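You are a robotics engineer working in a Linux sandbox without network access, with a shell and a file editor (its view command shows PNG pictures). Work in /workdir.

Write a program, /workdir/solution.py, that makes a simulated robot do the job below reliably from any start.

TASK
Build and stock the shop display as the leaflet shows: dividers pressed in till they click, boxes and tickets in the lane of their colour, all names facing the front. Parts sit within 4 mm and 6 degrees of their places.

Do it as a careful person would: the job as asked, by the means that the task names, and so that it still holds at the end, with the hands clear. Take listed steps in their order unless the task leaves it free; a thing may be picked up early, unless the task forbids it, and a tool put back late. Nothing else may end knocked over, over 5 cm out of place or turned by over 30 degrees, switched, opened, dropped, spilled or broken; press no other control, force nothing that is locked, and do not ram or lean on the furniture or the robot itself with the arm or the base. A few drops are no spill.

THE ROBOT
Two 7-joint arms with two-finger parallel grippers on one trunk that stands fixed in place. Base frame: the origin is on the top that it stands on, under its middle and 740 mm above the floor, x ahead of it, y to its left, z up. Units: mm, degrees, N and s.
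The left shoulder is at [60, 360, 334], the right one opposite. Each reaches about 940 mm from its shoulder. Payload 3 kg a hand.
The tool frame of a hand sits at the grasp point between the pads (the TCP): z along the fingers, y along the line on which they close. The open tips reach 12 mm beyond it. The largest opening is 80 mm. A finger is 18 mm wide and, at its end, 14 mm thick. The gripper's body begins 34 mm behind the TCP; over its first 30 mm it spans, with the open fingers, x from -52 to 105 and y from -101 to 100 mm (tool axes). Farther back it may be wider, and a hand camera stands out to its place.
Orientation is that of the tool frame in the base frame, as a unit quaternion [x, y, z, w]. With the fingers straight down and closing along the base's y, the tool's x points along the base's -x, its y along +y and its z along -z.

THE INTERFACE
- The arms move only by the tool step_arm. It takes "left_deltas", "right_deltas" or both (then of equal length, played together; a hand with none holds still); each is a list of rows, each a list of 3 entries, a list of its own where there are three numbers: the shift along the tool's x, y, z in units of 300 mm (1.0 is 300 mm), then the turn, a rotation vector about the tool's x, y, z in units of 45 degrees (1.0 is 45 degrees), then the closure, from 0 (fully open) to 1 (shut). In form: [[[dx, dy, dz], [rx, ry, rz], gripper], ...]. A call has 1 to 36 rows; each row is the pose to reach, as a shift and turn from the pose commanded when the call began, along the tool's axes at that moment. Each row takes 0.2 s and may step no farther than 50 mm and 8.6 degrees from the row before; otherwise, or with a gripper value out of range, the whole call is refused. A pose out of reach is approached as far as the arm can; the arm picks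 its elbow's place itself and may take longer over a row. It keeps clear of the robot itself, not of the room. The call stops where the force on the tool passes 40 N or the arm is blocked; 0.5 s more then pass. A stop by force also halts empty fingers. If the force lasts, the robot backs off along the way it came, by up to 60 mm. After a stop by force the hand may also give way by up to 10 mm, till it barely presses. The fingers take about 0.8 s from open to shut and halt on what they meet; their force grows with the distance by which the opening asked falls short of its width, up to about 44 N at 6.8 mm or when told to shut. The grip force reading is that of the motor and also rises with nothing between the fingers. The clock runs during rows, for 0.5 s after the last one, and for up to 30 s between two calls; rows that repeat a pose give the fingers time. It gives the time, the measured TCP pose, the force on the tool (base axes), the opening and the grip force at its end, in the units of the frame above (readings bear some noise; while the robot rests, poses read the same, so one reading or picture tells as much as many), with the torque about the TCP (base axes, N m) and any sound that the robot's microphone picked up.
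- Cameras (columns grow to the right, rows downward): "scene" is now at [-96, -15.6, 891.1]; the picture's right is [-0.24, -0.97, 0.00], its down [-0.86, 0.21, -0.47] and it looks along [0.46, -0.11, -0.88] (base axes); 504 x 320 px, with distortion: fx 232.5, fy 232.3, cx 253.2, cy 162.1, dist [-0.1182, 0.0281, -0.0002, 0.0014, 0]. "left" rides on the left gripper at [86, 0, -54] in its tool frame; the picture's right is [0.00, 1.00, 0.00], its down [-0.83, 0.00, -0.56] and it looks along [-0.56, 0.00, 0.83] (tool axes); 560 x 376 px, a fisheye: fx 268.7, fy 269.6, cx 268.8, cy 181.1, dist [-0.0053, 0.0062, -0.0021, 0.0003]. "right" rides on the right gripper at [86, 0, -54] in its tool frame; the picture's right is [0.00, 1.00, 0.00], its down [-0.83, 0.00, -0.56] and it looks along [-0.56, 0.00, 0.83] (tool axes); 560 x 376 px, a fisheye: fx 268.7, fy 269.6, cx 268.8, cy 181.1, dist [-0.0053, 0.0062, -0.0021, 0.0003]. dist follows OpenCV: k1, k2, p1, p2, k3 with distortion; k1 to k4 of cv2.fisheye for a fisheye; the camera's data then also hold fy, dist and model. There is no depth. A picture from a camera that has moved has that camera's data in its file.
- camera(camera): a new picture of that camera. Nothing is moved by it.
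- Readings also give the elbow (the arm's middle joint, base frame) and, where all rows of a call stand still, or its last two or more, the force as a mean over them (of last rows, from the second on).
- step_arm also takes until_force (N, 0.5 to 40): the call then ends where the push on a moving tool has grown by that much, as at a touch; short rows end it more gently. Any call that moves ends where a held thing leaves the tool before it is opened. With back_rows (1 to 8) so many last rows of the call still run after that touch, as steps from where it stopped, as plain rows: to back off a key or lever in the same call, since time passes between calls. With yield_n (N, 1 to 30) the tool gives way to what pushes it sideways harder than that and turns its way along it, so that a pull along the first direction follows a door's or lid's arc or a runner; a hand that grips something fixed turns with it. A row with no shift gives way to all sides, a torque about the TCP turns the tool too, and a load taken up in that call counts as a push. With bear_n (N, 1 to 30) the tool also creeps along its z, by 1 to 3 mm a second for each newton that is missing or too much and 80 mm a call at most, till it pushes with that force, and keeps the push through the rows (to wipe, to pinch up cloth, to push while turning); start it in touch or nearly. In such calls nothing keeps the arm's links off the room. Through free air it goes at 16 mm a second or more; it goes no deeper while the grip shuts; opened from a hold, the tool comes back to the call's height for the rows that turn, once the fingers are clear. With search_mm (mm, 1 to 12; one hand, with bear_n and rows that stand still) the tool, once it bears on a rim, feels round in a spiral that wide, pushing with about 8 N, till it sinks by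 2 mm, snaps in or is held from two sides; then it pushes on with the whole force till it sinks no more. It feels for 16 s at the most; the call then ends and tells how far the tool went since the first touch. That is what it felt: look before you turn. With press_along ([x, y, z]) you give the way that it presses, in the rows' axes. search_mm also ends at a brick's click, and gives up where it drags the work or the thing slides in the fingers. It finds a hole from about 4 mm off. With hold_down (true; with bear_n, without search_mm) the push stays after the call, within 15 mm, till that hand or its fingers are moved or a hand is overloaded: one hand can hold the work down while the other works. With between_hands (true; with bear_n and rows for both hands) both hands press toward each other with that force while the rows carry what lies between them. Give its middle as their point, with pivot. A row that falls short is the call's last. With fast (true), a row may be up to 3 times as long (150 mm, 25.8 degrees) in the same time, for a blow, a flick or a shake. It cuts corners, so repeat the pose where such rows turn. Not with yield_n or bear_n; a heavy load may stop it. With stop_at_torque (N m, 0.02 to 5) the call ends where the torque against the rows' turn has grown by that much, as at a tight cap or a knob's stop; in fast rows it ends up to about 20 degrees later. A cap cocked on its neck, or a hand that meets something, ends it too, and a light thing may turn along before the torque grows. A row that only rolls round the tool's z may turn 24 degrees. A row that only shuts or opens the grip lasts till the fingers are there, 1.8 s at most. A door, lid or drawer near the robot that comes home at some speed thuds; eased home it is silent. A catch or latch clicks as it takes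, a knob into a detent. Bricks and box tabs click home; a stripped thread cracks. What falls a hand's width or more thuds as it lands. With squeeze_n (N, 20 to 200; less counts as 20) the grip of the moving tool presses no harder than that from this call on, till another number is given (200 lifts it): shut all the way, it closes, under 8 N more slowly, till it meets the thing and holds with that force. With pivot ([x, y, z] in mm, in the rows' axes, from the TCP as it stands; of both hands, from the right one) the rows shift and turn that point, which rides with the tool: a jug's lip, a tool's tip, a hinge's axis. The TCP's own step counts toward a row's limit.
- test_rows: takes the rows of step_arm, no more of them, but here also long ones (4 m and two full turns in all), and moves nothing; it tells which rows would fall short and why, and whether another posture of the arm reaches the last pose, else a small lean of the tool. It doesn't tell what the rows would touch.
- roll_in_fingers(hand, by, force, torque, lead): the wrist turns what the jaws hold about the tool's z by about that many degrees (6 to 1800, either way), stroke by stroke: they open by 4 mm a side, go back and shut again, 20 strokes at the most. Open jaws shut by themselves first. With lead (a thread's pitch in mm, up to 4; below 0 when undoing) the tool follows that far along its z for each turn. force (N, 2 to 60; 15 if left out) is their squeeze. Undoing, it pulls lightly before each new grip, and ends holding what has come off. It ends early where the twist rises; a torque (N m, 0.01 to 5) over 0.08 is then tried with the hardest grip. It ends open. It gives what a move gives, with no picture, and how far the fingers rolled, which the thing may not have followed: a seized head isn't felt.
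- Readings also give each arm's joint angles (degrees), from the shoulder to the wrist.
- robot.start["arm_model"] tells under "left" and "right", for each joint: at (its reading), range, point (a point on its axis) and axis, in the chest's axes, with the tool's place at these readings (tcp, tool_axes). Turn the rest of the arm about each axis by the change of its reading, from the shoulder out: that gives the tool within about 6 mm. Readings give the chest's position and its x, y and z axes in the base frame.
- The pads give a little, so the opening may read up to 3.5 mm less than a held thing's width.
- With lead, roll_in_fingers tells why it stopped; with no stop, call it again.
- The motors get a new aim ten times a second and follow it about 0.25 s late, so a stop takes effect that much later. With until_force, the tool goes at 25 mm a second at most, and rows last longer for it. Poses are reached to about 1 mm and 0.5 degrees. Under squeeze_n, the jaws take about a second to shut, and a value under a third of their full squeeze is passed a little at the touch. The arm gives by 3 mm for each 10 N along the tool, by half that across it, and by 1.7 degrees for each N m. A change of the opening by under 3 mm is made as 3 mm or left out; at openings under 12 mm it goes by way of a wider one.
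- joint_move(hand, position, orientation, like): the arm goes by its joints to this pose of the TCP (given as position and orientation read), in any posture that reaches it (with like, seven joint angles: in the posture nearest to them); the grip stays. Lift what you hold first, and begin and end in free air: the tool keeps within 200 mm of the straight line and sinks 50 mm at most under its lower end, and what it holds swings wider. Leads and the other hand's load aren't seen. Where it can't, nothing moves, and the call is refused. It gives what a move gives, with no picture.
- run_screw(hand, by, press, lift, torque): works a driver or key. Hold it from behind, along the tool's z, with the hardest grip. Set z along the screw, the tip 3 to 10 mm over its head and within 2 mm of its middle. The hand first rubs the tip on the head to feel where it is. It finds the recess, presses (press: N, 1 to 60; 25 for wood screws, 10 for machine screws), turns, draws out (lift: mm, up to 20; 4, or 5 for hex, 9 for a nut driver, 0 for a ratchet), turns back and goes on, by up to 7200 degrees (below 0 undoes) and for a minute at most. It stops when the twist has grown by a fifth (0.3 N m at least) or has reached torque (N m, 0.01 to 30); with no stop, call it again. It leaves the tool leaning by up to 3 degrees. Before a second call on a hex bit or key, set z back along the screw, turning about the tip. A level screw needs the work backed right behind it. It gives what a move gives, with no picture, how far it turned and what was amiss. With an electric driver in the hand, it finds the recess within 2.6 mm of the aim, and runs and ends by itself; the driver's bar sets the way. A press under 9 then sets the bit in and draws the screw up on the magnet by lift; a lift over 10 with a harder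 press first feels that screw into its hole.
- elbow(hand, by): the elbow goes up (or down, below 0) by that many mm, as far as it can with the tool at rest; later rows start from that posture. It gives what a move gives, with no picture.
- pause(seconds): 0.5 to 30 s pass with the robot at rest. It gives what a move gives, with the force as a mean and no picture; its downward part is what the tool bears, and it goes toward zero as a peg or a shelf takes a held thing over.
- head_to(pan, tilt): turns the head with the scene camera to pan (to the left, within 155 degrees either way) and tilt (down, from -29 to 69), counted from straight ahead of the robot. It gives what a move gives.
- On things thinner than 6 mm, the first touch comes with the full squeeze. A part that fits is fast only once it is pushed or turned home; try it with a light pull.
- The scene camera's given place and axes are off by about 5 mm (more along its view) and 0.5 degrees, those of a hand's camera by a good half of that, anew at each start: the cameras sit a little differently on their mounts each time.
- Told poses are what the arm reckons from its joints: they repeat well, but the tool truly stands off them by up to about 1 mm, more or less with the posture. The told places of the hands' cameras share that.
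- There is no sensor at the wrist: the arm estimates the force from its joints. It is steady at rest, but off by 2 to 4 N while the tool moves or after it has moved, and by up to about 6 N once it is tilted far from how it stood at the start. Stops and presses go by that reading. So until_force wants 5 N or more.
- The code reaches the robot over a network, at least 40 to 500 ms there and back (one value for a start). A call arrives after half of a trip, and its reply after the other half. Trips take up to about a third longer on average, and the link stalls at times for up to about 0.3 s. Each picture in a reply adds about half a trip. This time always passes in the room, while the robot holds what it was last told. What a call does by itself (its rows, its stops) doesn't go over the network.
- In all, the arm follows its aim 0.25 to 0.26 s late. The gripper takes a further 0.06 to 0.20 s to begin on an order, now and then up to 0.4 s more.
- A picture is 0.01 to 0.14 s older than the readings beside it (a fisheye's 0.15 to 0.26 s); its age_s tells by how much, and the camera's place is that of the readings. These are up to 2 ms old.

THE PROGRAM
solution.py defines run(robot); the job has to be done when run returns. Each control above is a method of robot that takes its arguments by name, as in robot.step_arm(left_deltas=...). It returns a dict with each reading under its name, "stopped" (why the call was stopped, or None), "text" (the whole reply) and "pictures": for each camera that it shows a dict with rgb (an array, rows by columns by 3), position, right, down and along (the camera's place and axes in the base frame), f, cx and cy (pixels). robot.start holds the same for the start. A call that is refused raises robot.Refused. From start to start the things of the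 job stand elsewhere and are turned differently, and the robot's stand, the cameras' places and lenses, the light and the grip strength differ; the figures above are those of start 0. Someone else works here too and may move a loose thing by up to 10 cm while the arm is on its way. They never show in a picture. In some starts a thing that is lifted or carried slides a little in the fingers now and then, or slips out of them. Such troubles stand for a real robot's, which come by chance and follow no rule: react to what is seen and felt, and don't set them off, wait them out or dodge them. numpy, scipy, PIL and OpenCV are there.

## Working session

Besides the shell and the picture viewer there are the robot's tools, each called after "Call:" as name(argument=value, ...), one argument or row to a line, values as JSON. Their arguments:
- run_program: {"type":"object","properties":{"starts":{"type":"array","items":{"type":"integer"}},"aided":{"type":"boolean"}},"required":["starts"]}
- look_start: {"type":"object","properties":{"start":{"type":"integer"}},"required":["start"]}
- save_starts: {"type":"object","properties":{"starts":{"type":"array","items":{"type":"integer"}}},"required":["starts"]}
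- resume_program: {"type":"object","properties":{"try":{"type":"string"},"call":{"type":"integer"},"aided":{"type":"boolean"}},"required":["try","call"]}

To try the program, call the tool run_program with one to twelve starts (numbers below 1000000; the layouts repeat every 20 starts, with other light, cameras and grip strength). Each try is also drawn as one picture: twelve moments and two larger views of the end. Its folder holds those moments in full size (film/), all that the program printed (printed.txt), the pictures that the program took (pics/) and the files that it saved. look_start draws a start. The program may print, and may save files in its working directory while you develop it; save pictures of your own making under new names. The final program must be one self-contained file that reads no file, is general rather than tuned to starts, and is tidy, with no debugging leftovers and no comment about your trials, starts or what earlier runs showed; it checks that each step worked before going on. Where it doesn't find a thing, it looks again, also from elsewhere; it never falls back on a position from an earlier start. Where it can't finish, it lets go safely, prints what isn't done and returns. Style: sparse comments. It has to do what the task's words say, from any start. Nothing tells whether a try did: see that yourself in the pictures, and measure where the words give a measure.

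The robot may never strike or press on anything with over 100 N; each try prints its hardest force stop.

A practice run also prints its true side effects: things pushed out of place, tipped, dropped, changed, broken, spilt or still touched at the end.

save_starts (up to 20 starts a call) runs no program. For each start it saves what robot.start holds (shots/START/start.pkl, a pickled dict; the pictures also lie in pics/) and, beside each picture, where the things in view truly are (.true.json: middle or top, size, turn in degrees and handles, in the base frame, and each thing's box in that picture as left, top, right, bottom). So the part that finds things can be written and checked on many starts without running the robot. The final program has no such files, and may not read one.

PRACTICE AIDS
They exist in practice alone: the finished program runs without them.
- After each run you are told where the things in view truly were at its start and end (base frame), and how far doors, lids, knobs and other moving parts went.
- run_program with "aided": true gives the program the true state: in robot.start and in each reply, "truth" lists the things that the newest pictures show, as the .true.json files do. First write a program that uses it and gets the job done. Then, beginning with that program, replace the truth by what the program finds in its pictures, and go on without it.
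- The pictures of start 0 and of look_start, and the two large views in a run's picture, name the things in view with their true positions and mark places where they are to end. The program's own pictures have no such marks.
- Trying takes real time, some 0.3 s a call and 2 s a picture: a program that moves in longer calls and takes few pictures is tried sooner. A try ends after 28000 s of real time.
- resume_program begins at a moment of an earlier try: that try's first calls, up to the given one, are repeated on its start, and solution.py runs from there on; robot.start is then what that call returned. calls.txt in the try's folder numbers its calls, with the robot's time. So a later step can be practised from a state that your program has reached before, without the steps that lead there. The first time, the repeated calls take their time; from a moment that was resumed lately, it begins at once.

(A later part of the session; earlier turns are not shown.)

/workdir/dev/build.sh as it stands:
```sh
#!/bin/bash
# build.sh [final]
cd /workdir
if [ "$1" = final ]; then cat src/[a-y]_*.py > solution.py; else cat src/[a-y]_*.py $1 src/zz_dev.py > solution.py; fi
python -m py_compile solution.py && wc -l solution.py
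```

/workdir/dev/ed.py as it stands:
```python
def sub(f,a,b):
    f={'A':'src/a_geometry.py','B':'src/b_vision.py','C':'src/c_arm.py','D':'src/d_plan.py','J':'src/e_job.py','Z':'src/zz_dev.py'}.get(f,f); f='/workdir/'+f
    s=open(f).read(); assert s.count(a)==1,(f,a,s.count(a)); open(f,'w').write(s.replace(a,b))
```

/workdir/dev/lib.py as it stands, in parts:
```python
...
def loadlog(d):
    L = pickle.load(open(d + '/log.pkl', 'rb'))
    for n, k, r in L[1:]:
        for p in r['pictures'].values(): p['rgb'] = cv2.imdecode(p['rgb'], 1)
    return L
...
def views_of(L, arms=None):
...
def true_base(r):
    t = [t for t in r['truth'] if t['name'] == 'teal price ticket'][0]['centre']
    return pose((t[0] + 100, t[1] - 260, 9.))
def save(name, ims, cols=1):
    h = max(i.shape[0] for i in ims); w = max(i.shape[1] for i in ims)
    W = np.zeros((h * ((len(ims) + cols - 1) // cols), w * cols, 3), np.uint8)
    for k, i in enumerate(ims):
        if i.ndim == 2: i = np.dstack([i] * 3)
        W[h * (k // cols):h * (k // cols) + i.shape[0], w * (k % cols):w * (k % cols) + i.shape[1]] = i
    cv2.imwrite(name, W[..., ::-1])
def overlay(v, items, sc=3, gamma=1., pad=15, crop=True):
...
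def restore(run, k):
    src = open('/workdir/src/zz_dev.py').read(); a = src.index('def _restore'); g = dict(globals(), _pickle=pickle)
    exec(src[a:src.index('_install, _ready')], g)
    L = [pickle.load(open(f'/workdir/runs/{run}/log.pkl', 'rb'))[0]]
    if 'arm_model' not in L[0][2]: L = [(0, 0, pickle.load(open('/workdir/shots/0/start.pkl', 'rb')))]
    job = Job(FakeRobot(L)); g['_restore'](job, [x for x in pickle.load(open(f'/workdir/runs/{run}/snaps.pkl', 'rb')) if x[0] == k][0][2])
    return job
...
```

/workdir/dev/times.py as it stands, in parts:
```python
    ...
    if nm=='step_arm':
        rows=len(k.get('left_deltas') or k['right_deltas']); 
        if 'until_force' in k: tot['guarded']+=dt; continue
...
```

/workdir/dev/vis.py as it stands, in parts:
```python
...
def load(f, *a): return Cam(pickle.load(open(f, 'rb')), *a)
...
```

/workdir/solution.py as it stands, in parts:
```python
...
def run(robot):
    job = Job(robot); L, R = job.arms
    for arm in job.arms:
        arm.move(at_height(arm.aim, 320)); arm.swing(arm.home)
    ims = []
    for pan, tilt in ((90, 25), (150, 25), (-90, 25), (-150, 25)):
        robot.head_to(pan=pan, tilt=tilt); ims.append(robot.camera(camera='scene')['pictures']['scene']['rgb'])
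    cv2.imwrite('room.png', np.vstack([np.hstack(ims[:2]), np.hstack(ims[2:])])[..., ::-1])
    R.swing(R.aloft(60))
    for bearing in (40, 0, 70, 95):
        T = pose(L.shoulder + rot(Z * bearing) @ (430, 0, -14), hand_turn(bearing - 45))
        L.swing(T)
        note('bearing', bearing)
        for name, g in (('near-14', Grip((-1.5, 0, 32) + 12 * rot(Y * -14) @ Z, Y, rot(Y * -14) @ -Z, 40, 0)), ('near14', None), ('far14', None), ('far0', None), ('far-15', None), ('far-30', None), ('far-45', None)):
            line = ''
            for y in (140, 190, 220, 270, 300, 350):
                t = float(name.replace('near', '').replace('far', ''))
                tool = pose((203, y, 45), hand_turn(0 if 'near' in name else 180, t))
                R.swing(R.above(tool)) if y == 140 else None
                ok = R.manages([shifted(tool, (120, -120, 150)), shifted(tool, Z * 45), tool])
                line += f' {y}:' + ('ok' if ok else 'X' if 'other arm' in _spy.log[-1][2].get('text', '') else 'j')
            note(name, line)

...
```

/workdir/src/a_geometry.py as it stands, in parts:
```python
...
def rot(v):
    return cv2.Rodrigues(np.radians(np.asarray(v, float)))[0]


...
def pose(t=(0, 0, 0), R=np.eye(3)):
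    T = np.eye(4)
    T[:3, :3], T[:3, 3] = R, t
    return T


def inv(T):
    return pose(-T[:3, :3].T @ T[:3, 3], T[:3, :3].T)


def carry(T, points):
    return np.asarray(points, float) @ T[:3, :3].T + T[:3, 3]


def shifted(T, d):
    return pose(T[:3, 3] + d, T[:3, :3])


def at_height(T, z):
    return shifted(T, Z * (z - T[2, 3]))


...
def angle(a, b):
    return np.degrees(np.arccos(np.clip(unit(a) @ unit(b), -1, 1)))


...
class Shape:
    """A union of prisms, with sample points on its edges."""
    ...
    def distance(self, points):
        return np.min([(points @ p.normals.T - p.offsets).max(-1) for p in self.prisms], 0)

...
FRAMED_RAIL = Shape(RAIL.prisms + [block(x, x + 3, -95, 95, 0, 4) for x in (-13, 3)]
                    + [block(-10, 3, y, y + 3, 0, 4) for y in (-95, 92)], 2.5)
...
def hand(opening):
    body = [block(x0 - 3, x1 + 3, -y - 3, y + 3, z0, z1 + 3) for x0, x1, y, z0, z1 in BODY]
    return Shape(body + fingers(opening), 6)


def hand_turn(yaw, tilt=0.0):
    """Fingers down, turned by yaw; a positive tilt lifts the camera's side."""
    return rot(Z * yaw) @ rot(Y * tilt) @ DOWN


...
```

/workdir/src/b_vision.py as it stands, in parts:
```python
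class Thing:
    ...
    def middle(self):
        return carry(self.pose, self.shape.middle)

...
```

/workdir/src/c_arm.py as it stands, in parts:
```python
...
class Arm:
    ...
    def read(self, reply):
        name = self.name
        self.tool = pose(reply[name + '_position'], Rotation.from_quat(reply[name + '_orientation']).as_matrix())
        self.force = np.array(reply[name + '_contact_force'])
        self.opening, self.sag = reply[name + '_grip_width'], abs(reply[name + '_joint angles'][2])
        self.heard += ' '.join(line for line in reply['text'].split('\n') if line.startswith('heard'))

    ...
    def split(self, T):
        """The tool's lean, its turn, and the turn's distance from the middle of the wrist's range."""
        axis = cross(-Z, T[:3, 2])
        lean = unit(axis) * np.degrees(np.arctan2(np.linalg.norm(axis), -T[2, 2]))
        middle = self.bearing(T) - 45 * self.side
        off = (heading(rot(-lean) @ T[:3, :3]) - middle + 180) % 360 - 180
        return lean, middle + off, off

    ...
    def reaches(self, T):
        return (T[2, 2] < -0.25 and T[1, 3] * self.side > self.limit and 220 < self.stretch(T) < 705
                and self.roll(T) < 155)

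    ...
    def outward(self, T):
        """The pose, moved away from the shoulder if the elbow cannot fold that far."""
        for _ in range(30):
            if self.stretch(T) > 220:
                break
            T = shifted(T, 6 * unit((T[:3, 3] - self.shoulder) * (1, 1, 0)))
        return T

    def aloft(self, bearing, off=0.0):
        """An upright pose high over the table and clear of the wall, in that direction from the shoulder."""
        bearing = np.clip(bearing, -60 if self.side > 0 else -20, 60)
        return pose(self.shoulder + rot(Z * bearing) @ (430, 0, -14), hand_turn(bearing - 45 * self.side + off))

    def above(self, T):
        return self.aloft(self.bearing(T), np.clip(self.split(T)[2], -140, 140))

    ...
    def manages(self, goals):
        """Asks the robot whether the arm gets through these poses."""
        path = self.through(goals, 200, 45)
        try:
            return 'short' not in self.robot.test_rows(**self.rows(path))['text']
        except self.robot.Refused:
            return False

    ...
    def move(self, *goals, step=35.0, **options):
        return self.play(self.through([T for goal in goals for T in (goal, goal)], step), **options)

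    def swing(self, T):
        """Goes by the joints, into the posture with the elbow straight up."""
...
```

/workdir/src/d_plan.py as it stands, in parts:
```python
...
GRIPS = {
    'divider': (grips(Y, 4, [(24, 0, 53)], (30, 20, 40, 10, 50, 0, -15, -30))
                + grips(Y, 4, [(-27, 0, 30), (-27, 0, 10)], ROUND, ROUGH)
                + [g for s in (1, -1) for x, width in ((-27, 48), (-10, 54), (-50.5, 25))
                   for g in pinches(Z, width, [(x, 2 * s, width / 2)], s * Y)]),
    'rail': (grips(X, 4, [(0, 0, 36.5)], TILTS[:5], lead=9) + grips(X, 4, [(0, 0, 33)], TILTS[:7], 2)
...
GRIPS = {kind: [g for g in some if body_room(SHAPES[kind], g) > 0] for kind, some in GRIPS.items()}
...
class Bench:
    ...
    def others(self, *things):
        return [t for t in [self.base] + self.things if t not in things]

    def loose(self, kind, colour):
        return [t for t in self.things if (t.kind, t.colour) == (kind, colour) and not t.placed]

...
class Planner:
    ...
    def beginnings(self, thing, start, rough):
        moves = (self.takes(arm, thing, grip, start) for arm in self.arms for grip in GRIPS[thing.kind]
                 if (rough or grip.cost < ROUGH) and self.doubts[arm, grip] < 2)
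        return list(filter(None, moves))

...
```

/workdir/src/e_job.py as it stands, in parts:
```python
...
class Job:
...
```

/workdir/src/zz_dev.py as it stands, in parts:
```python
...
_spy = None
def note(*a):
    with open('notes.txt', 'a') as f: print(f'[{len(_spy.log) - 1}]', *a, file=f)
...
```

Call:
run_program(
  starts=[1],
  aided=true,
)

```text
start 1: the program ran to its end; ended at 99 s after 213 calls; force stops 0; side effects: none; picture: runs/028_start1/film.png
truly, at the start (base frame, mm): front rail middle [324.0, -368.0, 26.0], turned 103.0 degrees; back panel middle [410.0, -260.0, 85.0], turned -90.0 degrees; teal floss box middle [288.0, 350.0, 45.0], turned -84.0 degrees; teal floss box middle [388.0, 180.0, 45.0], turned -100.0 degrees; teal price ticket middle [203.0, 270.0, 28.0], turned -90.0 degrees; orange plaster box middle [288.0, 265.0, 45.0], turned -20.0 degrees; orange plaster box middle [388.0, 350.0, 45.0], turned -90.0 degrees; orange price ticket middle [203.0, 190.0, 28.0], turned -90.0 degrees; purple cotton bud box middle [288.0, 180.0, 45.0], turned -98.0 degrees; purple cotton bud box middle [388.0, 265.0, 45.0], turned -76.0 degrees; purple price ticket middle [203.0, 350.0, 28.0], turned -90.0 degrees; lane divider middle [233.0, -175.0, 42.0], turned -90.0 degrees; lane divider middle [233.0, -231.0, 42.0], turned -90.0 degrees; lane divider middle [233.0, -287.0, 42.0], turned -90.0 degrees; lane divider middle [233.0, -343.0, 42.0], turned -90.0 degrees; display leaflet middle [570.0, 303.0, 133.0], turned -91.0 degrees
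truly, at the end (base frame, mm): front rail middle [324.0, -368.0, 26.0], turned 103.0 degrees; back panel middle [410.0, -260.0, 85.0], turned -90.0 degrees; teal floss box middle [288.0, 350.0, 45.0], turned -84.0 degrees; teal floss box middle [388.0, 180.0, 45.0], turned -100.0 degrees; teal price ticket middle [203.0, 270.0, 28.0], turned -90.0 degrees; orange plaster box middle [288.0, 265.0, 45.0], turned -20.0 degrees; orange plaster box middle [388.0, 350.0, 45.0], turned -90.0 degrees; orange price ticket middle [203.0, 190.0, 28.0], turned -90.0 degrees; purple cotton bud box middle [288.0, 180.0, 45.0], turned -98.0 degrees; purple cotton bud box middle [388.0, 265.0, 45.0], turned -76.0 degrees; purple price ticket middle [203.0, 350.0, 28.0], turned -90.0 degrees; lane divider middle [233.0, -175.0, 42.0], turned -90.0 degrees; lane divider middle [233.0, -231.0, 42.0], turned -90.0 degrees; lane divider middle [233.0, -287.0, 42.0], turned -90.0 degrees; lane divider middle [233.0, -343.0, 42.0], turned -90.0 degrees; display base middle [303.0, 10.0, 34.0], turned -90.0 degrees
```

```bash
cd /workdir; grep -v TEST runs/028_start1/notes.txt | cut -c1-100
```

```text
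[14] bearing 40
[21] near-14  140:ok 190:ok 220:X 270:X 300:X 350:X
[28] near14  140:ok 190:ok 220:ok 270:j 300:X 350:X
[35] far14  140:ok 190:ok 220:X 270:X 300:X 350:X
[42] far0  140:ok 190:ok 220:ok 270:X 300:X 350:X
[49] far-15  140:ok 190:ok 220:ok 270:ok 300:X 350:X
[56] far-30  140:ok 190:ok 220:ok 270:ok 300:ok 350:ok
[63] far-45  140:ok 190:ok 220:ok 270:ok 300:ok 350:ok
[64] bearing 0
[71] near-14  140:ok 190:ok 220:X 270:X 300:j 350:X
[78] near14  140:ok 190:ok 220:ok 270:j 300:j 350:X
[85] far14  140:ok 190:ok 220:X 270:X 300:X 350:X
[92] far0  140:ok 190:ok 220:ok 270:ok 300:j 350:X
[99] far-15  140:ok 190:ok 220:ok 270:ok 300:ok 350:ok
[106] far-30  140:ok 190:ok 220:ok 270:ok 300:ok 350:X
[113] far-45  140:ok 190:ok 220:ok 270:ok 300:ok 350:X
[114] bearing 70
[121] near-14  140:ok 190:ok 220:X 270:X 300:X 350:X
[128] near14  140:ok 190:ok 220:ok 270:j 300:j 350:X
[135] far14  140:ok 190:ok 220:X 270:X 300:X 350:X
[142] far0  140:ok 190:ok 220:ok 270:X 300:X 350:X
[149] far-15  140:ok 190:ok 220:ok 270:ok 300:ok 350:X
[156] far-30  140:ok 190:ok 220:ok 270:ok 300:ok 350:X
[163] far-45  140:ok 190:ok 220:ok 270:ok 300:ok 350:ok
[164] bearing 95
[171] near-14  140:ok 190:ok 220:ok 270:X 300:X 350:X
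[178] near14  140:ok 190:ok 220:ok 270:j 300:j 350:X
[185] far14  140:ok 190:ok 220:j 270:X 300:X 350:X
[192] far0  140:ok 190:ok 220:ok 270:X 300:X 350:X
[199] far-15  140:ok 190:ok 220:ok 270:ok 300:ok 350:X
[206] far-30  140:ok 190:ok 220:ok 270:ok 300:ok 350:X
[213] far-45  140:ok 190:ok 220:ok 270:ok 300:ok 350:ok
```

View /workdir/runs/028_start1/room.png

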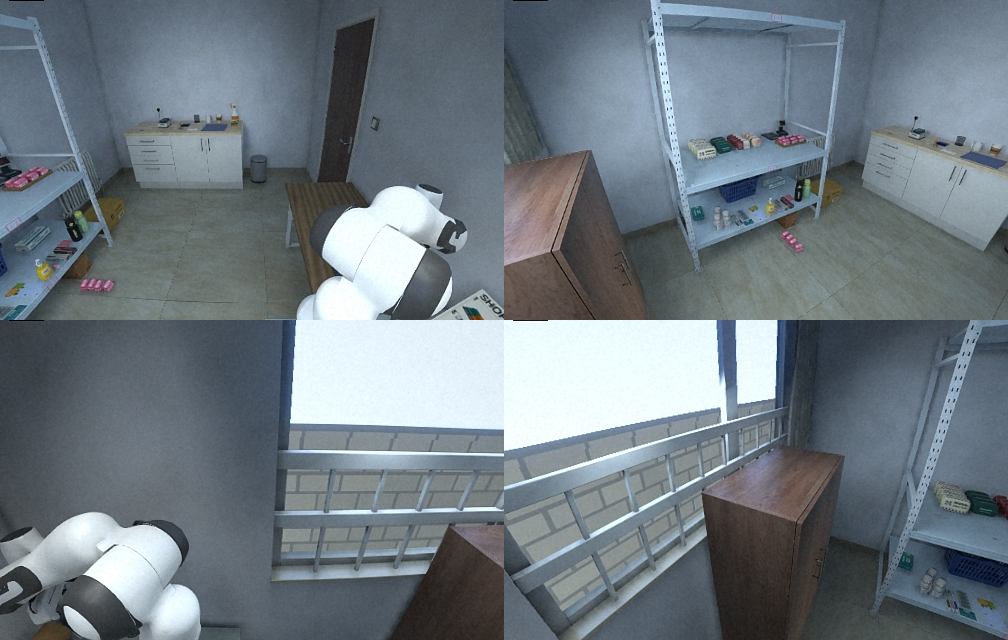

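```bash
cd /workdir; cat > /tmp/x_exp.py <<'E'

def run(robot):
    job = Job(robot); L, R = job.arms
    for arm in job.arms:
        arm.move(at_height(arm.aim, 320)); arm.swing(arm.home)
    R.swing(R.aloft(50))
    for bearing, far in ((40, 430), (90, 700), (115, 700), (135, 430), (135, 700), (155, 700)):
        T = pose(L.shoulder + rot(Z * bearing) @ (far, 0, -14), hand_turn(bearing - 45))
        L.swing(T)
        note('bearing', bearing, far, _spy.log[-1][2]['left_joint angles'])
        for name in ('near-14', 'far20', 'far0', 'far-15', 'far-30'):
            line = ''
            for y in (190, 220, 250, 270, 300, 350):
                t = float(name.replace('near', '').replace('far', ''))
                tool = pose((198 if name in ('near-14', 'far20') else 203, y, 52), hand_turn(0 if 'near' in name else 180, t))
                R.swing(R.above(tool)) if y == 190 else None
                ok = R.manages([shifted(tool, (120, -120, 200)), shifted(tool, (60, -60, 40)), tool] + [shifted(tool, Z * z) for z in range(20, 201, 20)])
                txt = _spy.log[-1][2].get('text', '')
                n = len(_spy.log[-1][1]['right_deltas'])
                first = 99 if ok else int(__import__('re').search(r'row (\d+)', txt)[1]) - (n - 10)
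                line += f' {y}:' + ('ok' if ok else ('X' if 'other arm' in txt else 'j') + (str(20 * first) if first > 0 else ''))
            note(name, line)
E
dev/build.sh /tmp/x_exp.py
```

```text
1764 solution.py
```

Call:
run_program(
  starts=[1],
)

```text
start 1: the program ran to its end; ended at 115 s after 221 calls; force stops 0; side effects: none; picture: runs/029_start1/film.png
truly, at the start (base frame, mm): front rail middle [324.0, -368.0, 26.0], turned 103.0 degrees; back panel middle [410.0, -260.0, 85.0], turned -90.0 degrees; teal floss box middle [288.0, 350.0, 45.0], turned -84.0 degrees; teal floss box middle [388.0, 180.0, 45.0], turned -100.0 degrees; teal price ticket middle [203.0, 270.0, 28.0], turned -90.0 degrees; orange plaster box middle [288.0, 265.0, 45.0], turned -20.0 degrees; orange plaster box middle [388.0, 350.0, 45.0], turned -90.0 degrees; orange price ticket middle [203.0, 190.0, 28.0], turned -90.0 degrees; purple cotton bud box middle [288.0, 180.0, 45.0], turned -98.0 degrees; purple cotton bud box middle [388.0, 265.0, 45.0], turned -76.0 degrees; purple price ticket middle [203.0, 350.0, 28.0], turned -90.0 degrees; lane divider middle [233.0, -175.0, 42.0], turned -90.0 degrees; lane divider middle [233.0, -231.0, 42.0], turned -90.0 degrees; lane divider middle [233.0, -287.0, 42.0], turned -90.0 degrees; lane divider middle [233.0, -343.0, 42.0], turned -90.0 degrees; display leaflet middle [570.0, 303.0, 133.0], turned -91.0 degrees
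truly, at the end (base frame, mm): front rail middle [324.0, -368.0, 26.0], turned 103.0 degrees; back panel middle [410.0, -260.0, 85.0], turned -90.0 degrees; teal floss box middle [288.0, 350.0, 45.0], turned -84.0 degrees; teal floss box middle [388.0, 180.0, 45.0], turned -100.0 degrees; teal price ticket middle [203.0, 270.0, 28.0], turned -90.0 degrees; orange plaster box middle [288.0, 265.0, 45.0], turned -20.0 degrees; orange plaster box middle [388.0, 350.0, 45.0], turned -90.0 degrees; orange price ticket middle [203.0, 190.0, 28.0], turned -90.0 degrees; purple cotton bud box middle [288.0, 180.0, 45.0], turned -98.0 degrees; purple cotton bud box middle [388.0, 265.0, 45.0], turned -76.0 degrees; purple price ticket middle [203.0, 350.0, 28.0], turned -90.0 degrees; lane divider middle [233.0, -175.0, 42.0], turned -90.0 degrees; lane divider middle [233.0, -231.0, 42.0], turned -90.0 degrees; lane divider middle [233.0, -287.0, 42.0], turned -90.0 degrees; lane divider middle [233.0, -343.0, 42.0], turned -90.0 degrees; display base middle [303.0, 10.0, 34.0], turned -90.0 degrees
```

```bash
cd /workdir; grep -v TEST runs/029_start1/notes.txt | cut -c1-100
```

```text
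[6] bearing 40 430 [-38.5, -19.7, -1.4, 141.6, -0.6, 57.8, -44.3]
[13] near-14  190:X40 220:X 250:X 270:X 300:X 350:X
[20] far20  190:X40 220:X 250:X 270:X 300:X 350:X
[27] far0  190:X160 220:X140 250:X20 270:X 300:X 350:X
[34] far-15  190:ok 220:ok 250:ok 270:X200 300:X40 350:X
[41] far-30  190:ok 220:ok 250:ok 270:ok 300:ok 350:X60
[42] bearing 90 700 [-88.6, 28.2, -1.8, 80.6, 0.9, 71.3, -45.7]
[49] near-14  190:ok 220:X160 250:j 270:j 300:j 350:X
[56] far20  190:ok 220:j 250:j 270:j 300:X 350:X
[63] far0  190:ok 220:X160 250:X120 270:X80 300:X 350:X
[70] far-15  190:ok 220:ok 250:X180 270:X160 300:X140 350:X20
[77] far-30  190:ok 220:ok 250:ok 270:ok 300:ok 350:X180
[78] bearing 115 700 [-112.8, 28.2, -2.9, 80.6, 1.5, 71.3, -45.8]
[85] near-14  190:ok 220:ok 250:j 270:j 300:j 350:j
[92] far20  190:ok 220:j 250:j 270:j 300:j 350:X
[99] far0  190:ok 220:ok 250:ok 270:X140 300:j 350:X
[106] far-15  190:ok 220:ok 250:ok 270:ok 300:X200 350:X160
[113] far-30  190:ok 220:ok 250:ok 270:ok 300:ok 350:X200
[114] bearing 135 430 [-130.3, -19.5, -4.5, 141.2, -1.6, 58.3, -43.6]
[121] near-14  190:ok 220:X200 250:j 270:j 300:j 350:j
[128] far20  190:ok 220:j 250:j 270:j 300:j 350:X
[135] far0  190:ok 220:ok 250:ok 270:X160 300:j 350:X
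[142] far-15  190:ok 220:ok 250:ok 270:ok 300:ok 350:X140
[149] far-30  190:ok 220:ok 250:ok 270:ok 300:ok 350:ok
[150] bearing 135 700 [-126.0, 28.8, -11.7, 80.5, 6.0, 71.3, -48.1]
[157] near-14  190:ok 220:ok 250:j 270:j 300:j 350:j
[164] far20  190:ok 220:j 250:j 270:j 300:j 350:X
[171] far0  190:ok 220:ok 250:ok 270:ok 300:j 350:X
[178] far-15  190:ok 220:ok 250:ok 270:ok 300:ok 350:X200
[185] far-30  190:ok 220:ok 250:ok 270:ok 300:ok 350:ok
[186] bearing 155 700 [-125.1, 34.5, -40.9, 79.7, 22.9, 74.2, -57.3]
[193] near-14  190:ok 220:ok 250:j 270:j 300:j 350:j
[200] far20  190:ok 220:j 250:j 270:j 300:j 350:X
[207] far0  190:ok 220:ok 250:ok 270:ok 300:j 350:X
[214] far-15  190:ok 220:ok 250:ok 270:ok 300:ok 350:X200
[221] far-30  190:ok 220:ok 250:ok 270:ok 300:ok 350:ok
```

```bash
cd /workdir; python - <<'E'
import sys; sys.path.insert(0,'dev')
from ed import sub
sub('C','self.home = self.aloft(40 * self.side)',"self.home = self.aloft(135 if name == 'left' else 0)")
sub('C','''        """An upright pose high over the table and clear of the wall, in that direction from the shoulder."""
        bearing = np.clip(bearing, -60 if self.side > 0 else -20, 60)
''','''        """An upright pose at the shoulder's height, in that direction from it."""
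''')
sub('C','''        return self.aloft(self.bearing(T), np.clip(self.split(T)[2], -140, 140))
''','''        """The pose aloft that is nearest to T and clear of the wall."""
        bearing = np.clip(self.bearing(T), -60 if self.side > 0 else -20, 60)
        return self.aloft(bearing, np.clip(self.split(T)[2], -140, 140))
''')
sub('C','''        like = [-self.side''','''        if abs(self.bearing(T) - self.bearing(self.aim)) > 105:
            self.swing(self.aloft((self.bearing(T) + self.bearing(self.aim)) / 2))
        like = [-self.side''')
sub('J','''            if arm.sag > 25 or abs(arm.bearing(arm.above(goal)) - arm.bearing(arm.above(arm.aim))) > 30:
''','''            turn = arm.bearing(arm.above(goal)) - arm.bearing(arm.above(arm.aim))
            if arm.sag > 25 or abs(turn) > 30 or arm.bearing(arm.aim) > 120:
''')
sub('J','''        near = arm.outward(at_height(high[0], max(high[0][2, 3], arm.aim[2, 3])))
        return arm.manages([near, high[0]''','''        return arm.manages([high[0]''')
sub('J','''            arm.move(at_height(arm.aim, 320))
            arm.swing(arm.home)
''','''            arm.move(at_height(arm.aim, 320))
            arm.swing(arm.aloft(20 * arm.side))
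''')
E
cat > dev/n.sh <<'E'
#!/bin/bash
# n.sh RUN FROM TO [width] : notes between two calls
awk -v a=$2 -v b=$3 '{n=substr($1,2,length($1)-2)+0; if(n>=a&&n<=b)print}' /workdir/runs/$1/notes.txt | grep -v "^\S* \(base\|press\|held\|TEST\)" | sed 's/array(//g; s/\.,/,/g; s/\.\])/]/g; s/  */ /g' | cut -c1-${4:-200}
E
chmod +x dev/n.sh; for r in 42 41 43 46 48 56; do echo == $r; grep "DROPPED\|TROUBLE" runs/027_start$r/notes.txt | grep -v "no hand" | cut -c1-110; done; dev/n.sh 027_start42 0 230 330 | grep -v "lower\|grasp\|confirm"
```

```text
== 42
[74] DROPPED divider [ 270.5 -175.7  136.1]
[74] TROUBLE the held thing left the tool
[334] DROPPED orange box [387.7 300.1 201.9]
[334] TROUBLE the held thing left the tool
[462] TROUBLE the orange ticket does not sit right
== 41
[90] DROPPED divider [ 263.4 -207.3  136.4]
[90] TROUBLE the held thing left the tool
[241] DROPPED purple box [286.9 154.5 163.4]
[241] TROUBLE the held thing left the tool
[402] TROUBLE the teal box does not go in
== 43
[131] DROPPED divider [ 268.2 -397.7  150.1]
[131] TROUBLE the held thing left the tool
[293] DROPPED teal box [340.9  29.6 177.7]
[293] TROUBLE the held thing left the tool
[387] TROUBLE stopped in row 2 (left hand): the arm was blocked
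== 46
[131] DROPPED divider [ 314.  -419.8  134.7]
[131] TROUBLE the held thing left the tool
[228] TROUBLE stopped in row 4 (right hand): the held thing left the tool
[315] DROPPED purple box [337.1  29.3 177.1]
[315] TROUBLE the held thing left the tool
== 48
[108] DROPPED divider [ 320.  -240.5  136.2]
[108] TROUBLE the held thing left the tool
[326] DROPPED orange box [437.7 349.2 201.9]
[326] TROUBLE the held thing left the tool
[363] TROUBLE the teal box does not go in
[479] DROPPED orange ticket [248.3 190.7 168.6]
[479] TROUBLE the held thing left the tool
== 56
[74] DROPPED divider [ 320.1 -176.9  135.4]
[74] TROUBLE the held thing left the tool
[294] DROPPED orange box [450.3 260.8 200.8]
[294] TROUBLE the held thing left the tool
[386] TROUBLE stopped in row 4 (right hand): the held thing left the tool
[526] DROPPED teal ticket [259.8 173.5 168.6]
[526] TROUBLE the held thing left the tool
[15] calibrate left [303.16 -40.36 9.13] 0.8375675647813178 [-2.31 -2.39 1.77]
[31] stock [('teal box', [288, 300, 45], 5, 0.87, 0.64), ('teal box', [388, 129, 45], -10, 0.8, 0.35), ('orange box', [388, 300, 45], 1, 0.95, 0.24), ('orange box', [288, 215, 45], 70, 0.79, 0.53), ('purple box', [407, 208, 45], 163, 0.94, 0.61), ('purple box', [291, 154, 46], -160, 0.82, 0.67), ('teal ticket', [203, 221, 29], -
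[44] calibrate right [303.96 -40.06 9.49] 0.8557743922781827 [ 2.56 0.25 -5.54]
[55] WIDE [-45.8, -474.1, 620.9] [31.5, -40.2, -30.8, 162.9, -34.9, 54.6, -92.5]
[62] stock [('panel', [ 411, -310, 87], 0, 0.87, 0.21), ('divider', [ 234, -225, 43], 0, 0.86, 0.65), ('divider', [ 234, -393, 43], 0, 0.82, 0.85), ('divider', [ 234, -281, 43], 0, 0.8, 0.8), ('divider', [ 234, -337, 43], 0, 0.77, 0.81), ('rail', [467, -71, 12], 14, 0.78, 0.43)]
[62] STEP ('divider', 'divider', (0, 81.0, 9)) 1
[63] plan [('divider', 'right', [24.0, 0.0, 53.0], 4, [304.0, 41.0, 18.0])] 9
[66] pick divider right [24. 0. 53.] [ 1. 20. -0.] moved [-0.05 -0. 0.09] [-0.32 -0. 0.2 ] 0.96 134 <err [0.8 0.2 1.2] yaw 0 tilt 0>
[74] DROPPED divider [ 270.5 -175.7 136.1]
[74] TROUBLE the held thing left the tool
[85] stock [('panel', [ 411, -310, 87], 0, 0.87, 0.12), ('divider', [ 234, -281, 43], 0, 0.8, 0.8), ('divider', [ 234, -337, 43], 0, 0.77, 0.81), ('divider', [ 247, -175, 43], 0, 0.93, 0.8)]
[85] STEP ('divider', 'divider', (0, 27.0, 9)) 1
[86] plan [('divider', 'right', [24.0, 0.0, 53.0], 4, [304.0, -13.0, 18.0])] 2
[90] pick divider right [24. 0. 53.] [ 0. 20. 0.] moved [-0.12 0.25 0.09] [ 0.12 -0. 0.17] 0.94 132 <err [ 1. -0. 1.] yaw 0 tilt 0>
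[102] STEP ('divider', 'divider', (0, -27.0, 9)) 1
[106] plan [('divider', 'right', [24.0, 0.0, 53.0], 4, [304.0, -67.0, 19.0])] 4
[109] pick divider right [24. 0. 53.] [-0. 30. -0.] moved [0.19 0.31 0.1 ] [-0.06 0.01 0.23] 0.89 131 <err [1. 0.2 1.2] yaw 0 tilt 0>
[134] STEP ('divider', 'divider', (0, -81.0, 9)) 1
[138] plan [('divider', 'right', [24.0, 0.0, 53.0], 4, [304.0, -121.0, 19.0])] 4
[141] pick divider right [24. 0. 53.] [-0. 30. -0.] moved [0.32 0.27 0.04] [ 0.08 -0.01 0.16] 0.93 131 <err [1.3 0.2 1.2] yaw 0 tilt 0>
[157] STEP ('divider', 'divider', (0, 81.0, 9)) 2
[161] plan [('divider', 'right', [24.0, 0.0, 53.0], 4, [304.0, 41.0, 18.0])] 4
[164] pick divider right [24. 0. 53.] [-1. 30. -0.] moved [0.22 0.66 0.04] [0.04 0. 0.19] 0.66 131 <err [1.2 0.6 1.4] yaw 0 tilt 0>
[176] STEP ('rail', 'rail', (-42, 0, 9)) 1
[176] TROUBLE no hand can get at it
[190] stock [('rail', [467, -71, 12], 14, 0.78, 0.43)]
[190] STEP ('rail', 'rail', (-42, 0, 9)) 2
[190] TROUBLE no hand can get at it
[202] stock [('rail', [467, -71, 12], 14, 0.78, 0.43)]
[202] STEP ('rail', 'rail', (-42, 0, 9)) 3
[202] TROUBLE no hand can get at it
[216] stock [('rail', [467, -71, 12], 14, 0.78, 0.43)]
[216] STEP ('rail', 'rail', (-42, 0, 9)) 4
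[216] TROUBLE no hand can get at it
[228] stock [('rail', [467, -71, 12], 14, 0.78, 0.43)]
[228] GAVE UP 1 too many attempts with the rail failed
[228] STEP ('box', 'purple', (-23, -54.0, 21)) 1
```

```bash
cd /workdir; cat >> dev/lib.py <<'E'
def snap(run, call):
    tags = [x[0] for x in pickle.load(open(f'/workdir/runs/{run}/snaps.pkl', 'rb')) if isinstance(x[0], int) and x[0] <= call]
    return restore(run, tags[-1])
def blockers(b, shape, T, without=()):
    out = []
    for t in b.fixed + b.furniture + b.holders + b.others(*without):
        d = min(t.distance(carry(T, shape.at)).min(), shape.distance(carry(inv(T) @ t.pose, t.shape.at)).min())
        if d < 3: out.append(f'{t}:{d:.0f}')
    z = carry(T, shape.at)[:, 2].min()
    return out + [f'table:{z:.0f}'] * bool(z < 2)
def why(job, t, only=lambda g: True):
    for n, g in enumerate(GRIPS[t.kind]):
        tool = t.pose @ g.pose
        if abs(tool[2, 1]) < .75 and tool[2, 2] < -.25 and only(g):
            print(n, g.pose[:3, 3].round(), 'w', g.width, 'lean', round(angle(tool[:3, 2], -Z)), ''.join(a.name[0] for a in job.arms if a.reaches(tool)), blockers(job.bench, hand(g.width + 10), tool, [t]))
E
cat > /tmp/t.py <<'E'
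import sys; sys.path.insert(0,'/workdir/dev')
from plansim import *
job=snap('027_start42',190); b=job.bench; t=b.loose('rail','rail')[0]; print(t.pose, t.heights, t.shape is FRAMED_RAIL); why(job,t)
L=loadlog('/workdir/runs/027_start42'); print([x for x in L[189][2]['truth'] if 'rail' in x['name']])
arms,V=views_of(L[:190]); 
for a,j in zip(arms.values(),job.arms): a.mount_error=j.mount_error
save('/tmp/o.png',[overlay(v,[(t.shape,t.pose)],2,pad=25) for v in V['right'][-3:]],3)
E
python /tmp/t.py
```

```text
[[ -0.14  -0.23   0.96 450.46]
 [ -0.     0.97   0.24 -74.65]
 [ -0.99   0.03  -0.14  10.73]
 [  0.     0.     0.     1.  ]] (np.float64(1.3262460721436646), np.float64(21.978137009344763)) False
62 [-12.  54.  17.] w 34 lean 8 l ['furniture:-34']
63 [-12.  54.  17.] w 34 lean 8 r ['furniture:-34']
64 [-12. -54.  17.] w 34 lean 8 lr ['furniture:-32', 'board:3', 'table:2']
65 [-12. -54.  17.] w 34 lean 8 r ['furniture:-32', 'board:3', 'table:2']
66 [-12.  68.  17.] w 34 lean 8 l ['furniture:-42']
67 [-12.  68.  17.] w 34 lean 8 r ['furniture:-42']
68 [-12. -68.  17.] w 34 lean 8 lr ['furniture:-44', 'board:3', 'table:1']
69 [-12. -68.  17.] w 34 lean 8 r ['furniture:-44', 'board:3', 'table:1']
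70 [-12.  42.  17.] w 34 lean 8 l ['furniture:-23']
71 [-12.  42.  17.] w 34 lean 8 r ['furniture:-23']
72 [-12. -42.  17.] w 34 lean 8 lr ['furniture:-22', 'table:2']
73 [-12. -42.  17.] w 34 lean 8 r ['furniture:-22', 'table:2']
[{'name': 'front rail', 'centre': [466.0, -70.0, 11.0], 'size': [182.0, 11.0, 34.0], 'yaw': -76.0, 'tilt': 98, 'foot_top_z': [0.0, 22.0]}]
```

View /tmp/o.png

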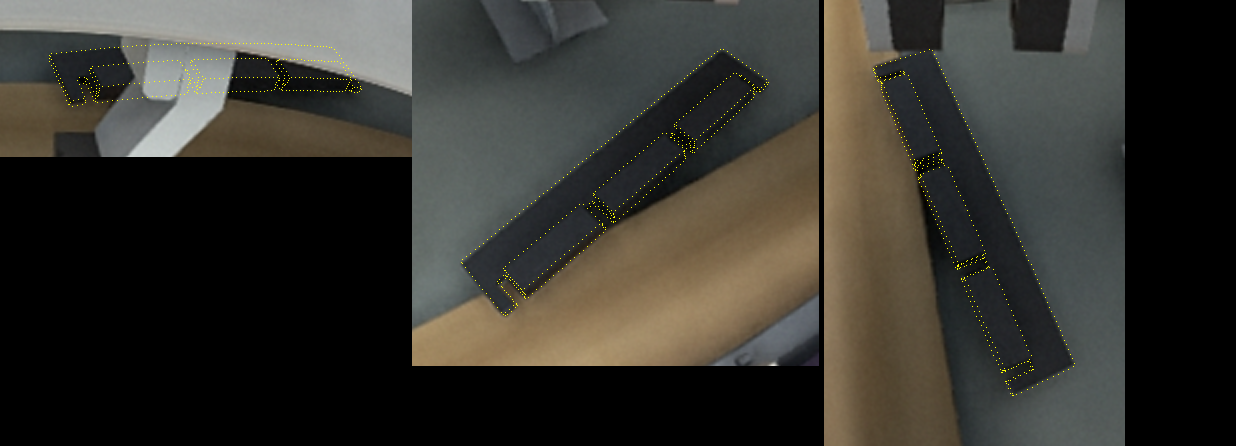

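```bash
cd /workdir; cat > /tmp/t.py <<'E'
import sys; sys.path.insert(0,'/workdir/dev')
from plansim import *
job=snap('027_start42',190); b=job.bench; t=b.loose('rail','rail')[0]
L=loadlog('/workdir/runs/027_start42')
arms,V=views_of(L[:190]); 
for a,j in zip(arms.values(),job.arms): a.mount_error=j.mount_error
F=b.furniture[0]; S=Shape(F.shape.prisms,5)
save('/tmp/o.png',[overlay(v,[(S,F.pose)],1,crop=False,gamma=.7) for v in V['scene'][:1]+V['right'][-3:]],2)
import json
for c in ('scene','right'):
  print([(t['name'],t['centre'],t['size']) for t in json.load(open(f'/workdir/shots/2/pics/000_{c}.true.json'))['things'] if t['centre'][0]>480 or abs(t['centre'][1])>450])
E
python /tmp/t.py
```

```text
[('display leaflet', [567.0, 263.0, 133.0], [420.0, 193.0, 265.0])]
[('display leaflet', [567.0, 263.0, 133.0], [420.0, 193.0, 265.0])]
```

View /tmp/o.png

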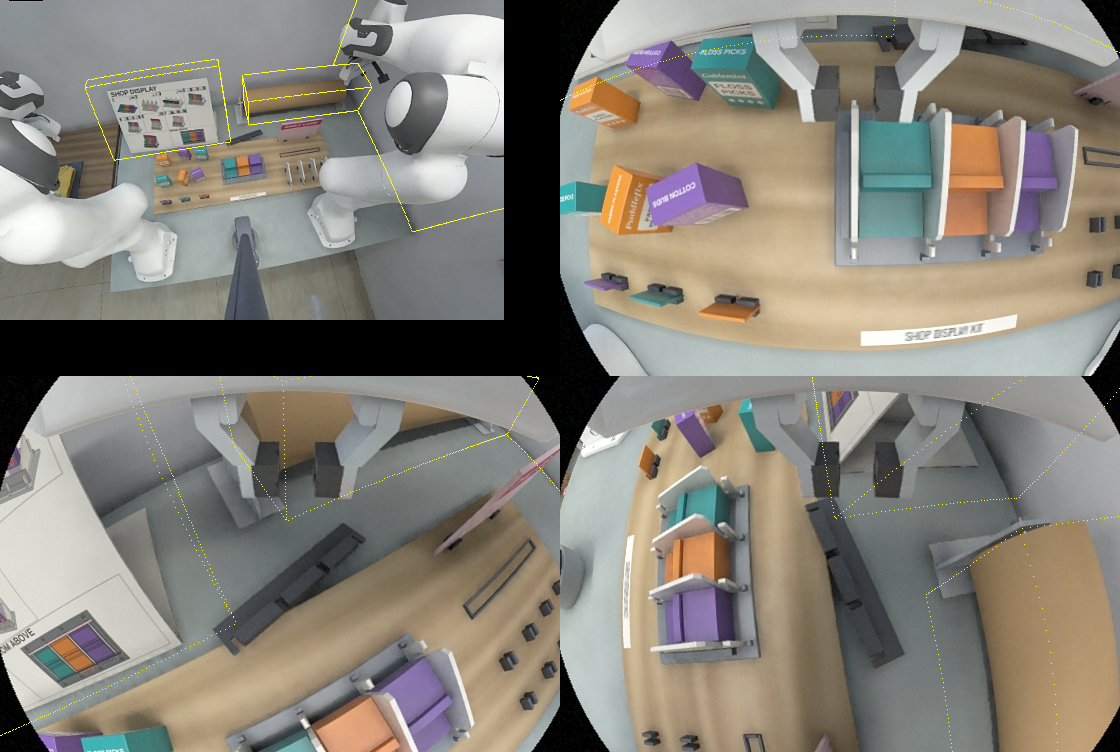

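```bash
cd /workdir; cat > dev/see.py <<'E'
import sys; sys.path.insert(0,'/workdir/dev')
from plansim import *
def see(run,call,kind,colour=None,n=3,sc=2,pad=30):
    job=snap(run,call); b=job.bench; L=loadlog(f'/workdir/runs/{run}')
    arms,V=views_of(L[:call+1])
    for a,j in zip(arms.values(),job.arms): a.mount_error=j.mount_error; a.wood=j.wood
    views=sorted(V['left']+V['right'],key=lambda v:v.call)[-n:]
    ts=b.loose(kind,colour or kind)
    for t in ts: print(run,str(t),t.middle.round(1),'z-axis',t.pose[:3,2],'x-axis',t.pose[:3,0],'h',np.round(t.heights,1),round(t.quality,2),round(t.plain,2))
    print('  truth',[(x['centre'],x['yaw'],x['tilt']) for x in L[views[-1].call][2].get('truth',[]) if kind in x['name'] and (colour or kind) in x['name']])
    return job,ts,views,[overlay(v,[(t.shape,t.pose) for t in ts],sc,pad=pad) for v in views]
E
cat > /tmp/t.py <<'E'
import sys; sys.path.insert(0,'/workdir/dev')
from see import *
import json,re
ims=[]
for run,kind,col in (('027_start41','divider',None),('027_start46','divider',None),('027_start46','box','purple'),('027_start56','ticket','teal')):
    N=open(f'/workdir/runs/{run}/notes.txt').read().split('\n'); step=None; calls=[]
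    for l in N:
        if ' STEP ' in l: step=l
        if 'no hand' in l and kind in step and (col or kind) in step: calls.append(int(re.match(r'\[(\d+)',step)[1]))
    job,ts,views,im=see(run,calls[-1],kind,col); ims+=[i[:330,:400] for i in im]; print(calls[-1]); why(job,ts[0])
    print(len(job.planner.beginnings(ts[0],ts[0].pose,True)))
save('/tmp/o.png',ims,3)
P=[]
for st in range(20):
    tr=json.load(open(f'/workdir/shots/{st}/pics/000_scene.true.json'))['things']+json.load(open(f'/workdir/shots/{st}/pics/000_left.true.json'))['things']
    try: P+=[np.r_[np.array(t['centre'])-true_base({'truth':tr})[:3,3],t['yaw']] for t in tr if 'leaflet' in t['name']][:1]
    except IndexError: pass
print(np.min(P,0),np.max(P,0),len(P))
E
python /tmp/t.py 2>&1 | cut -c1-170 | awk '!/^[0-9]+ \[/ || c++%2==0'
```

```text
027_start41 divider [ 239.2 -178.6   28.3] z-axis [0.   0.84 0.54] x-axis [ 1.    0.   -0.01] h [ 8.5 47.4] 0.93 0.75
  truth [([303.0, 91.0, 51.0], -90.0, 0), ([239.0, -180.0, 28.0], -90.0, 57), ([303.0, -17.0, 51.0], -90.0, 0), ([303.0, -71.0, 51.0], -90.0, 0)]
174
36 [-27. -12.  24.] w 48 lean 33 l ['column:2', 'board:-3', 'divider holder:-14', 'divider holder:-6', 'table:0']
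38 [-10. -12.  27.] w 54 lean 33 l ['board:-3', 'divider holder:-5', 'table:0']
40 [-50. -12.  12.] w 25 lean 33 l ['column:-23', 'board:-3', 'divider holder:-14', 'divider holder:-3', 'table:-3']
0
027_start46 divider [ 289.5 -392.    27.1] z-axis [0.   0.86 0.5 ] x-axis [ 1.   -0.01  0.01] h [ 8.4 45.5] 0.88 0.69
  truth [([353.0, -9.0, 51.0], -90.0, 0), ([353.0, -63.0, 51.0], -90.0, 0), ([353.0, -117.0, 51.0], -90.0, 0), ([289.0, -393.0, 27.0], -90.0, 59)]
170
36 [-27. -12.  24.] w 48 lean 30  ['board:-4', 'divider holder:-7', 'table:1']
38 [-10. -12.  27.] w 54 lean 30  ['board:-4', 'table:1']
40 [-50. -12.  12.] w 25 lean 30  ['column:-11', 'board:-4', 'divider holder:-2', 'divider holder:2', 'table:1']
0
027_start46 purple box [344.8  87.7  31.8] z-axis [ 0.09  1.   -0.  ] x-axis [ 1.   -0.09  0.  ] h [ 9.  54.7] 0.89 1.0
  truth [([345.0, 88.0, 32.0], -8.0, 90), ([332.0, -143.0, 66.0], -90.0, 0)]
438
2 [ 0.  0. 63.] w 26 lean 75 l ['board:-4', 'teal ticket:-11', 'table:-61']
6 [ 0.  0. 63.] w 26 lean 60 lr ['board:-4', 'teal ticket:-11', 'table:-40']
10 [ 0.  0. 63.] w 26 lean 45 l ['board:-3', 'teal ticket:-9', 'table:-14']
14 [ 0.  0. 63.] w 26 lean 30 l ['teal ticket:-2']
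36 [ 0. -5. 22.] w 26 lean 0 l []
40 [ 0. -5. 24.] w 26 lean 22 l []
44 [ 0. -5. 20.] w 26 lean 22 l ['teal box:-5', 'teal box:3', 'divider:2']
48 [ 0. -4. 18.] w 26 lean 45 l ['base:-10', 'teal box:-23', 'teal box:-21', 'orange box:-15', 'orange box:3', 'divider:-10', 'rail:-6']
52 [ 0. -2. 17.] w 26 lean 68 l ['board:-4', 'base:-24', 'teal box:-19', 'teal box:-36', 'orange box:-18', 'orange box:-38', 'purple box:-24', 'divider:-19', 'divider:-32
56 [ 0. -5. 12.] w 26 lean 0 l []
60 [ 0. -5. 14.] w 26 lean 22 l []
64 [ 0. -5. 10.] w 26 lean 22 l ['teal box:-12', 'teal box:-6', 'divider:-6', 'rail:1']
68 [ 0. -4.  8.] w 26 lean 45 l ['base:-16', 'teal box:-22', 'teal box:-21', 'orange box:-18', 'orange box:-4', 'divider:-17', 'rail:-7']
72 [ 0. -2.  7.] w 26 lean 68 l ['board:-4', 'base:-23', 'teal box:-19', 'teal box:-35', 'orange box:-18', 'orange box:-39', 'purple box:-31', 'divider:-17', 'divider:-30
76 [ 0. -5. 34.] w 26 lean 0 l []
80 [ 0. -5. 36.] w 26 lean 22 l []
84 [ 0. -5. 32.] w 26 lean 22 l []
10
027_start56 teal ticket [286.3 174.2  10.4] z-axis [1.   0.01 0.  ] x-axis [ 0. -0. -1.] h [ 8.9 12. ] 0.93 1.31
  truth [([287.0, 174.0, 11.0], -89.0, 90)]
634
4 [ 0.  0. 34.] w 40 lean 75 lr ['furniture:-3', 'board:-4', 'table:-32']
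8 [ 0.  0. 34.] w 40 lean 60 lr ['board:-3', 'table:-18']
12 [ 0.  0. 34.] w 40 lean 45 lr ['board:-3', 'table:-4']
16 [ 0.  0. 34.] w 40 lean 30 lr ['board:-4', 'table:-4']
20 [ 0.  0. 34.] w 40 lean 38 lr ['board:-3', 'table:-5']
24 [-7.  0.  8.] w 40 lean 0 r ['board:-2']
28 [-6.  0. 11.] w 40 lean 22 lr ['board:-4']
32 [-6.  0.  5.] w 40 lean 22  ['board:-4', 'ticket holder:2', 'ticket holder:3']
36 [-5.  0. 13.] w 40 lean 45 lr ['board:-3', 'table:1']
40 [-5.  0.  3.] w 40 lean 45  ['board:-3', 'ticket holder:-2', 'ticket holder:-2', 'table:-30']
44 [-3.  0.  2.] w 40 lean 68  ['board:-4', 'ticket holder:-9', 'ticket holder:-9', 'table:-71']
46 [-12.   0.  11.] w 40 lean 0 r []
48 [-12.   0.  19.] w 38 lean 0  []
56 [-6.  0. 43.] w 40 lean 70 lr ['board:-4', 'table:-22']
58 [-7.  0. 42.] w 40 lean 60 lr ['board:-3', 'table:-10']
4
[253. 266. 124. -92.] [270. 348. 124. -88.] 20
```

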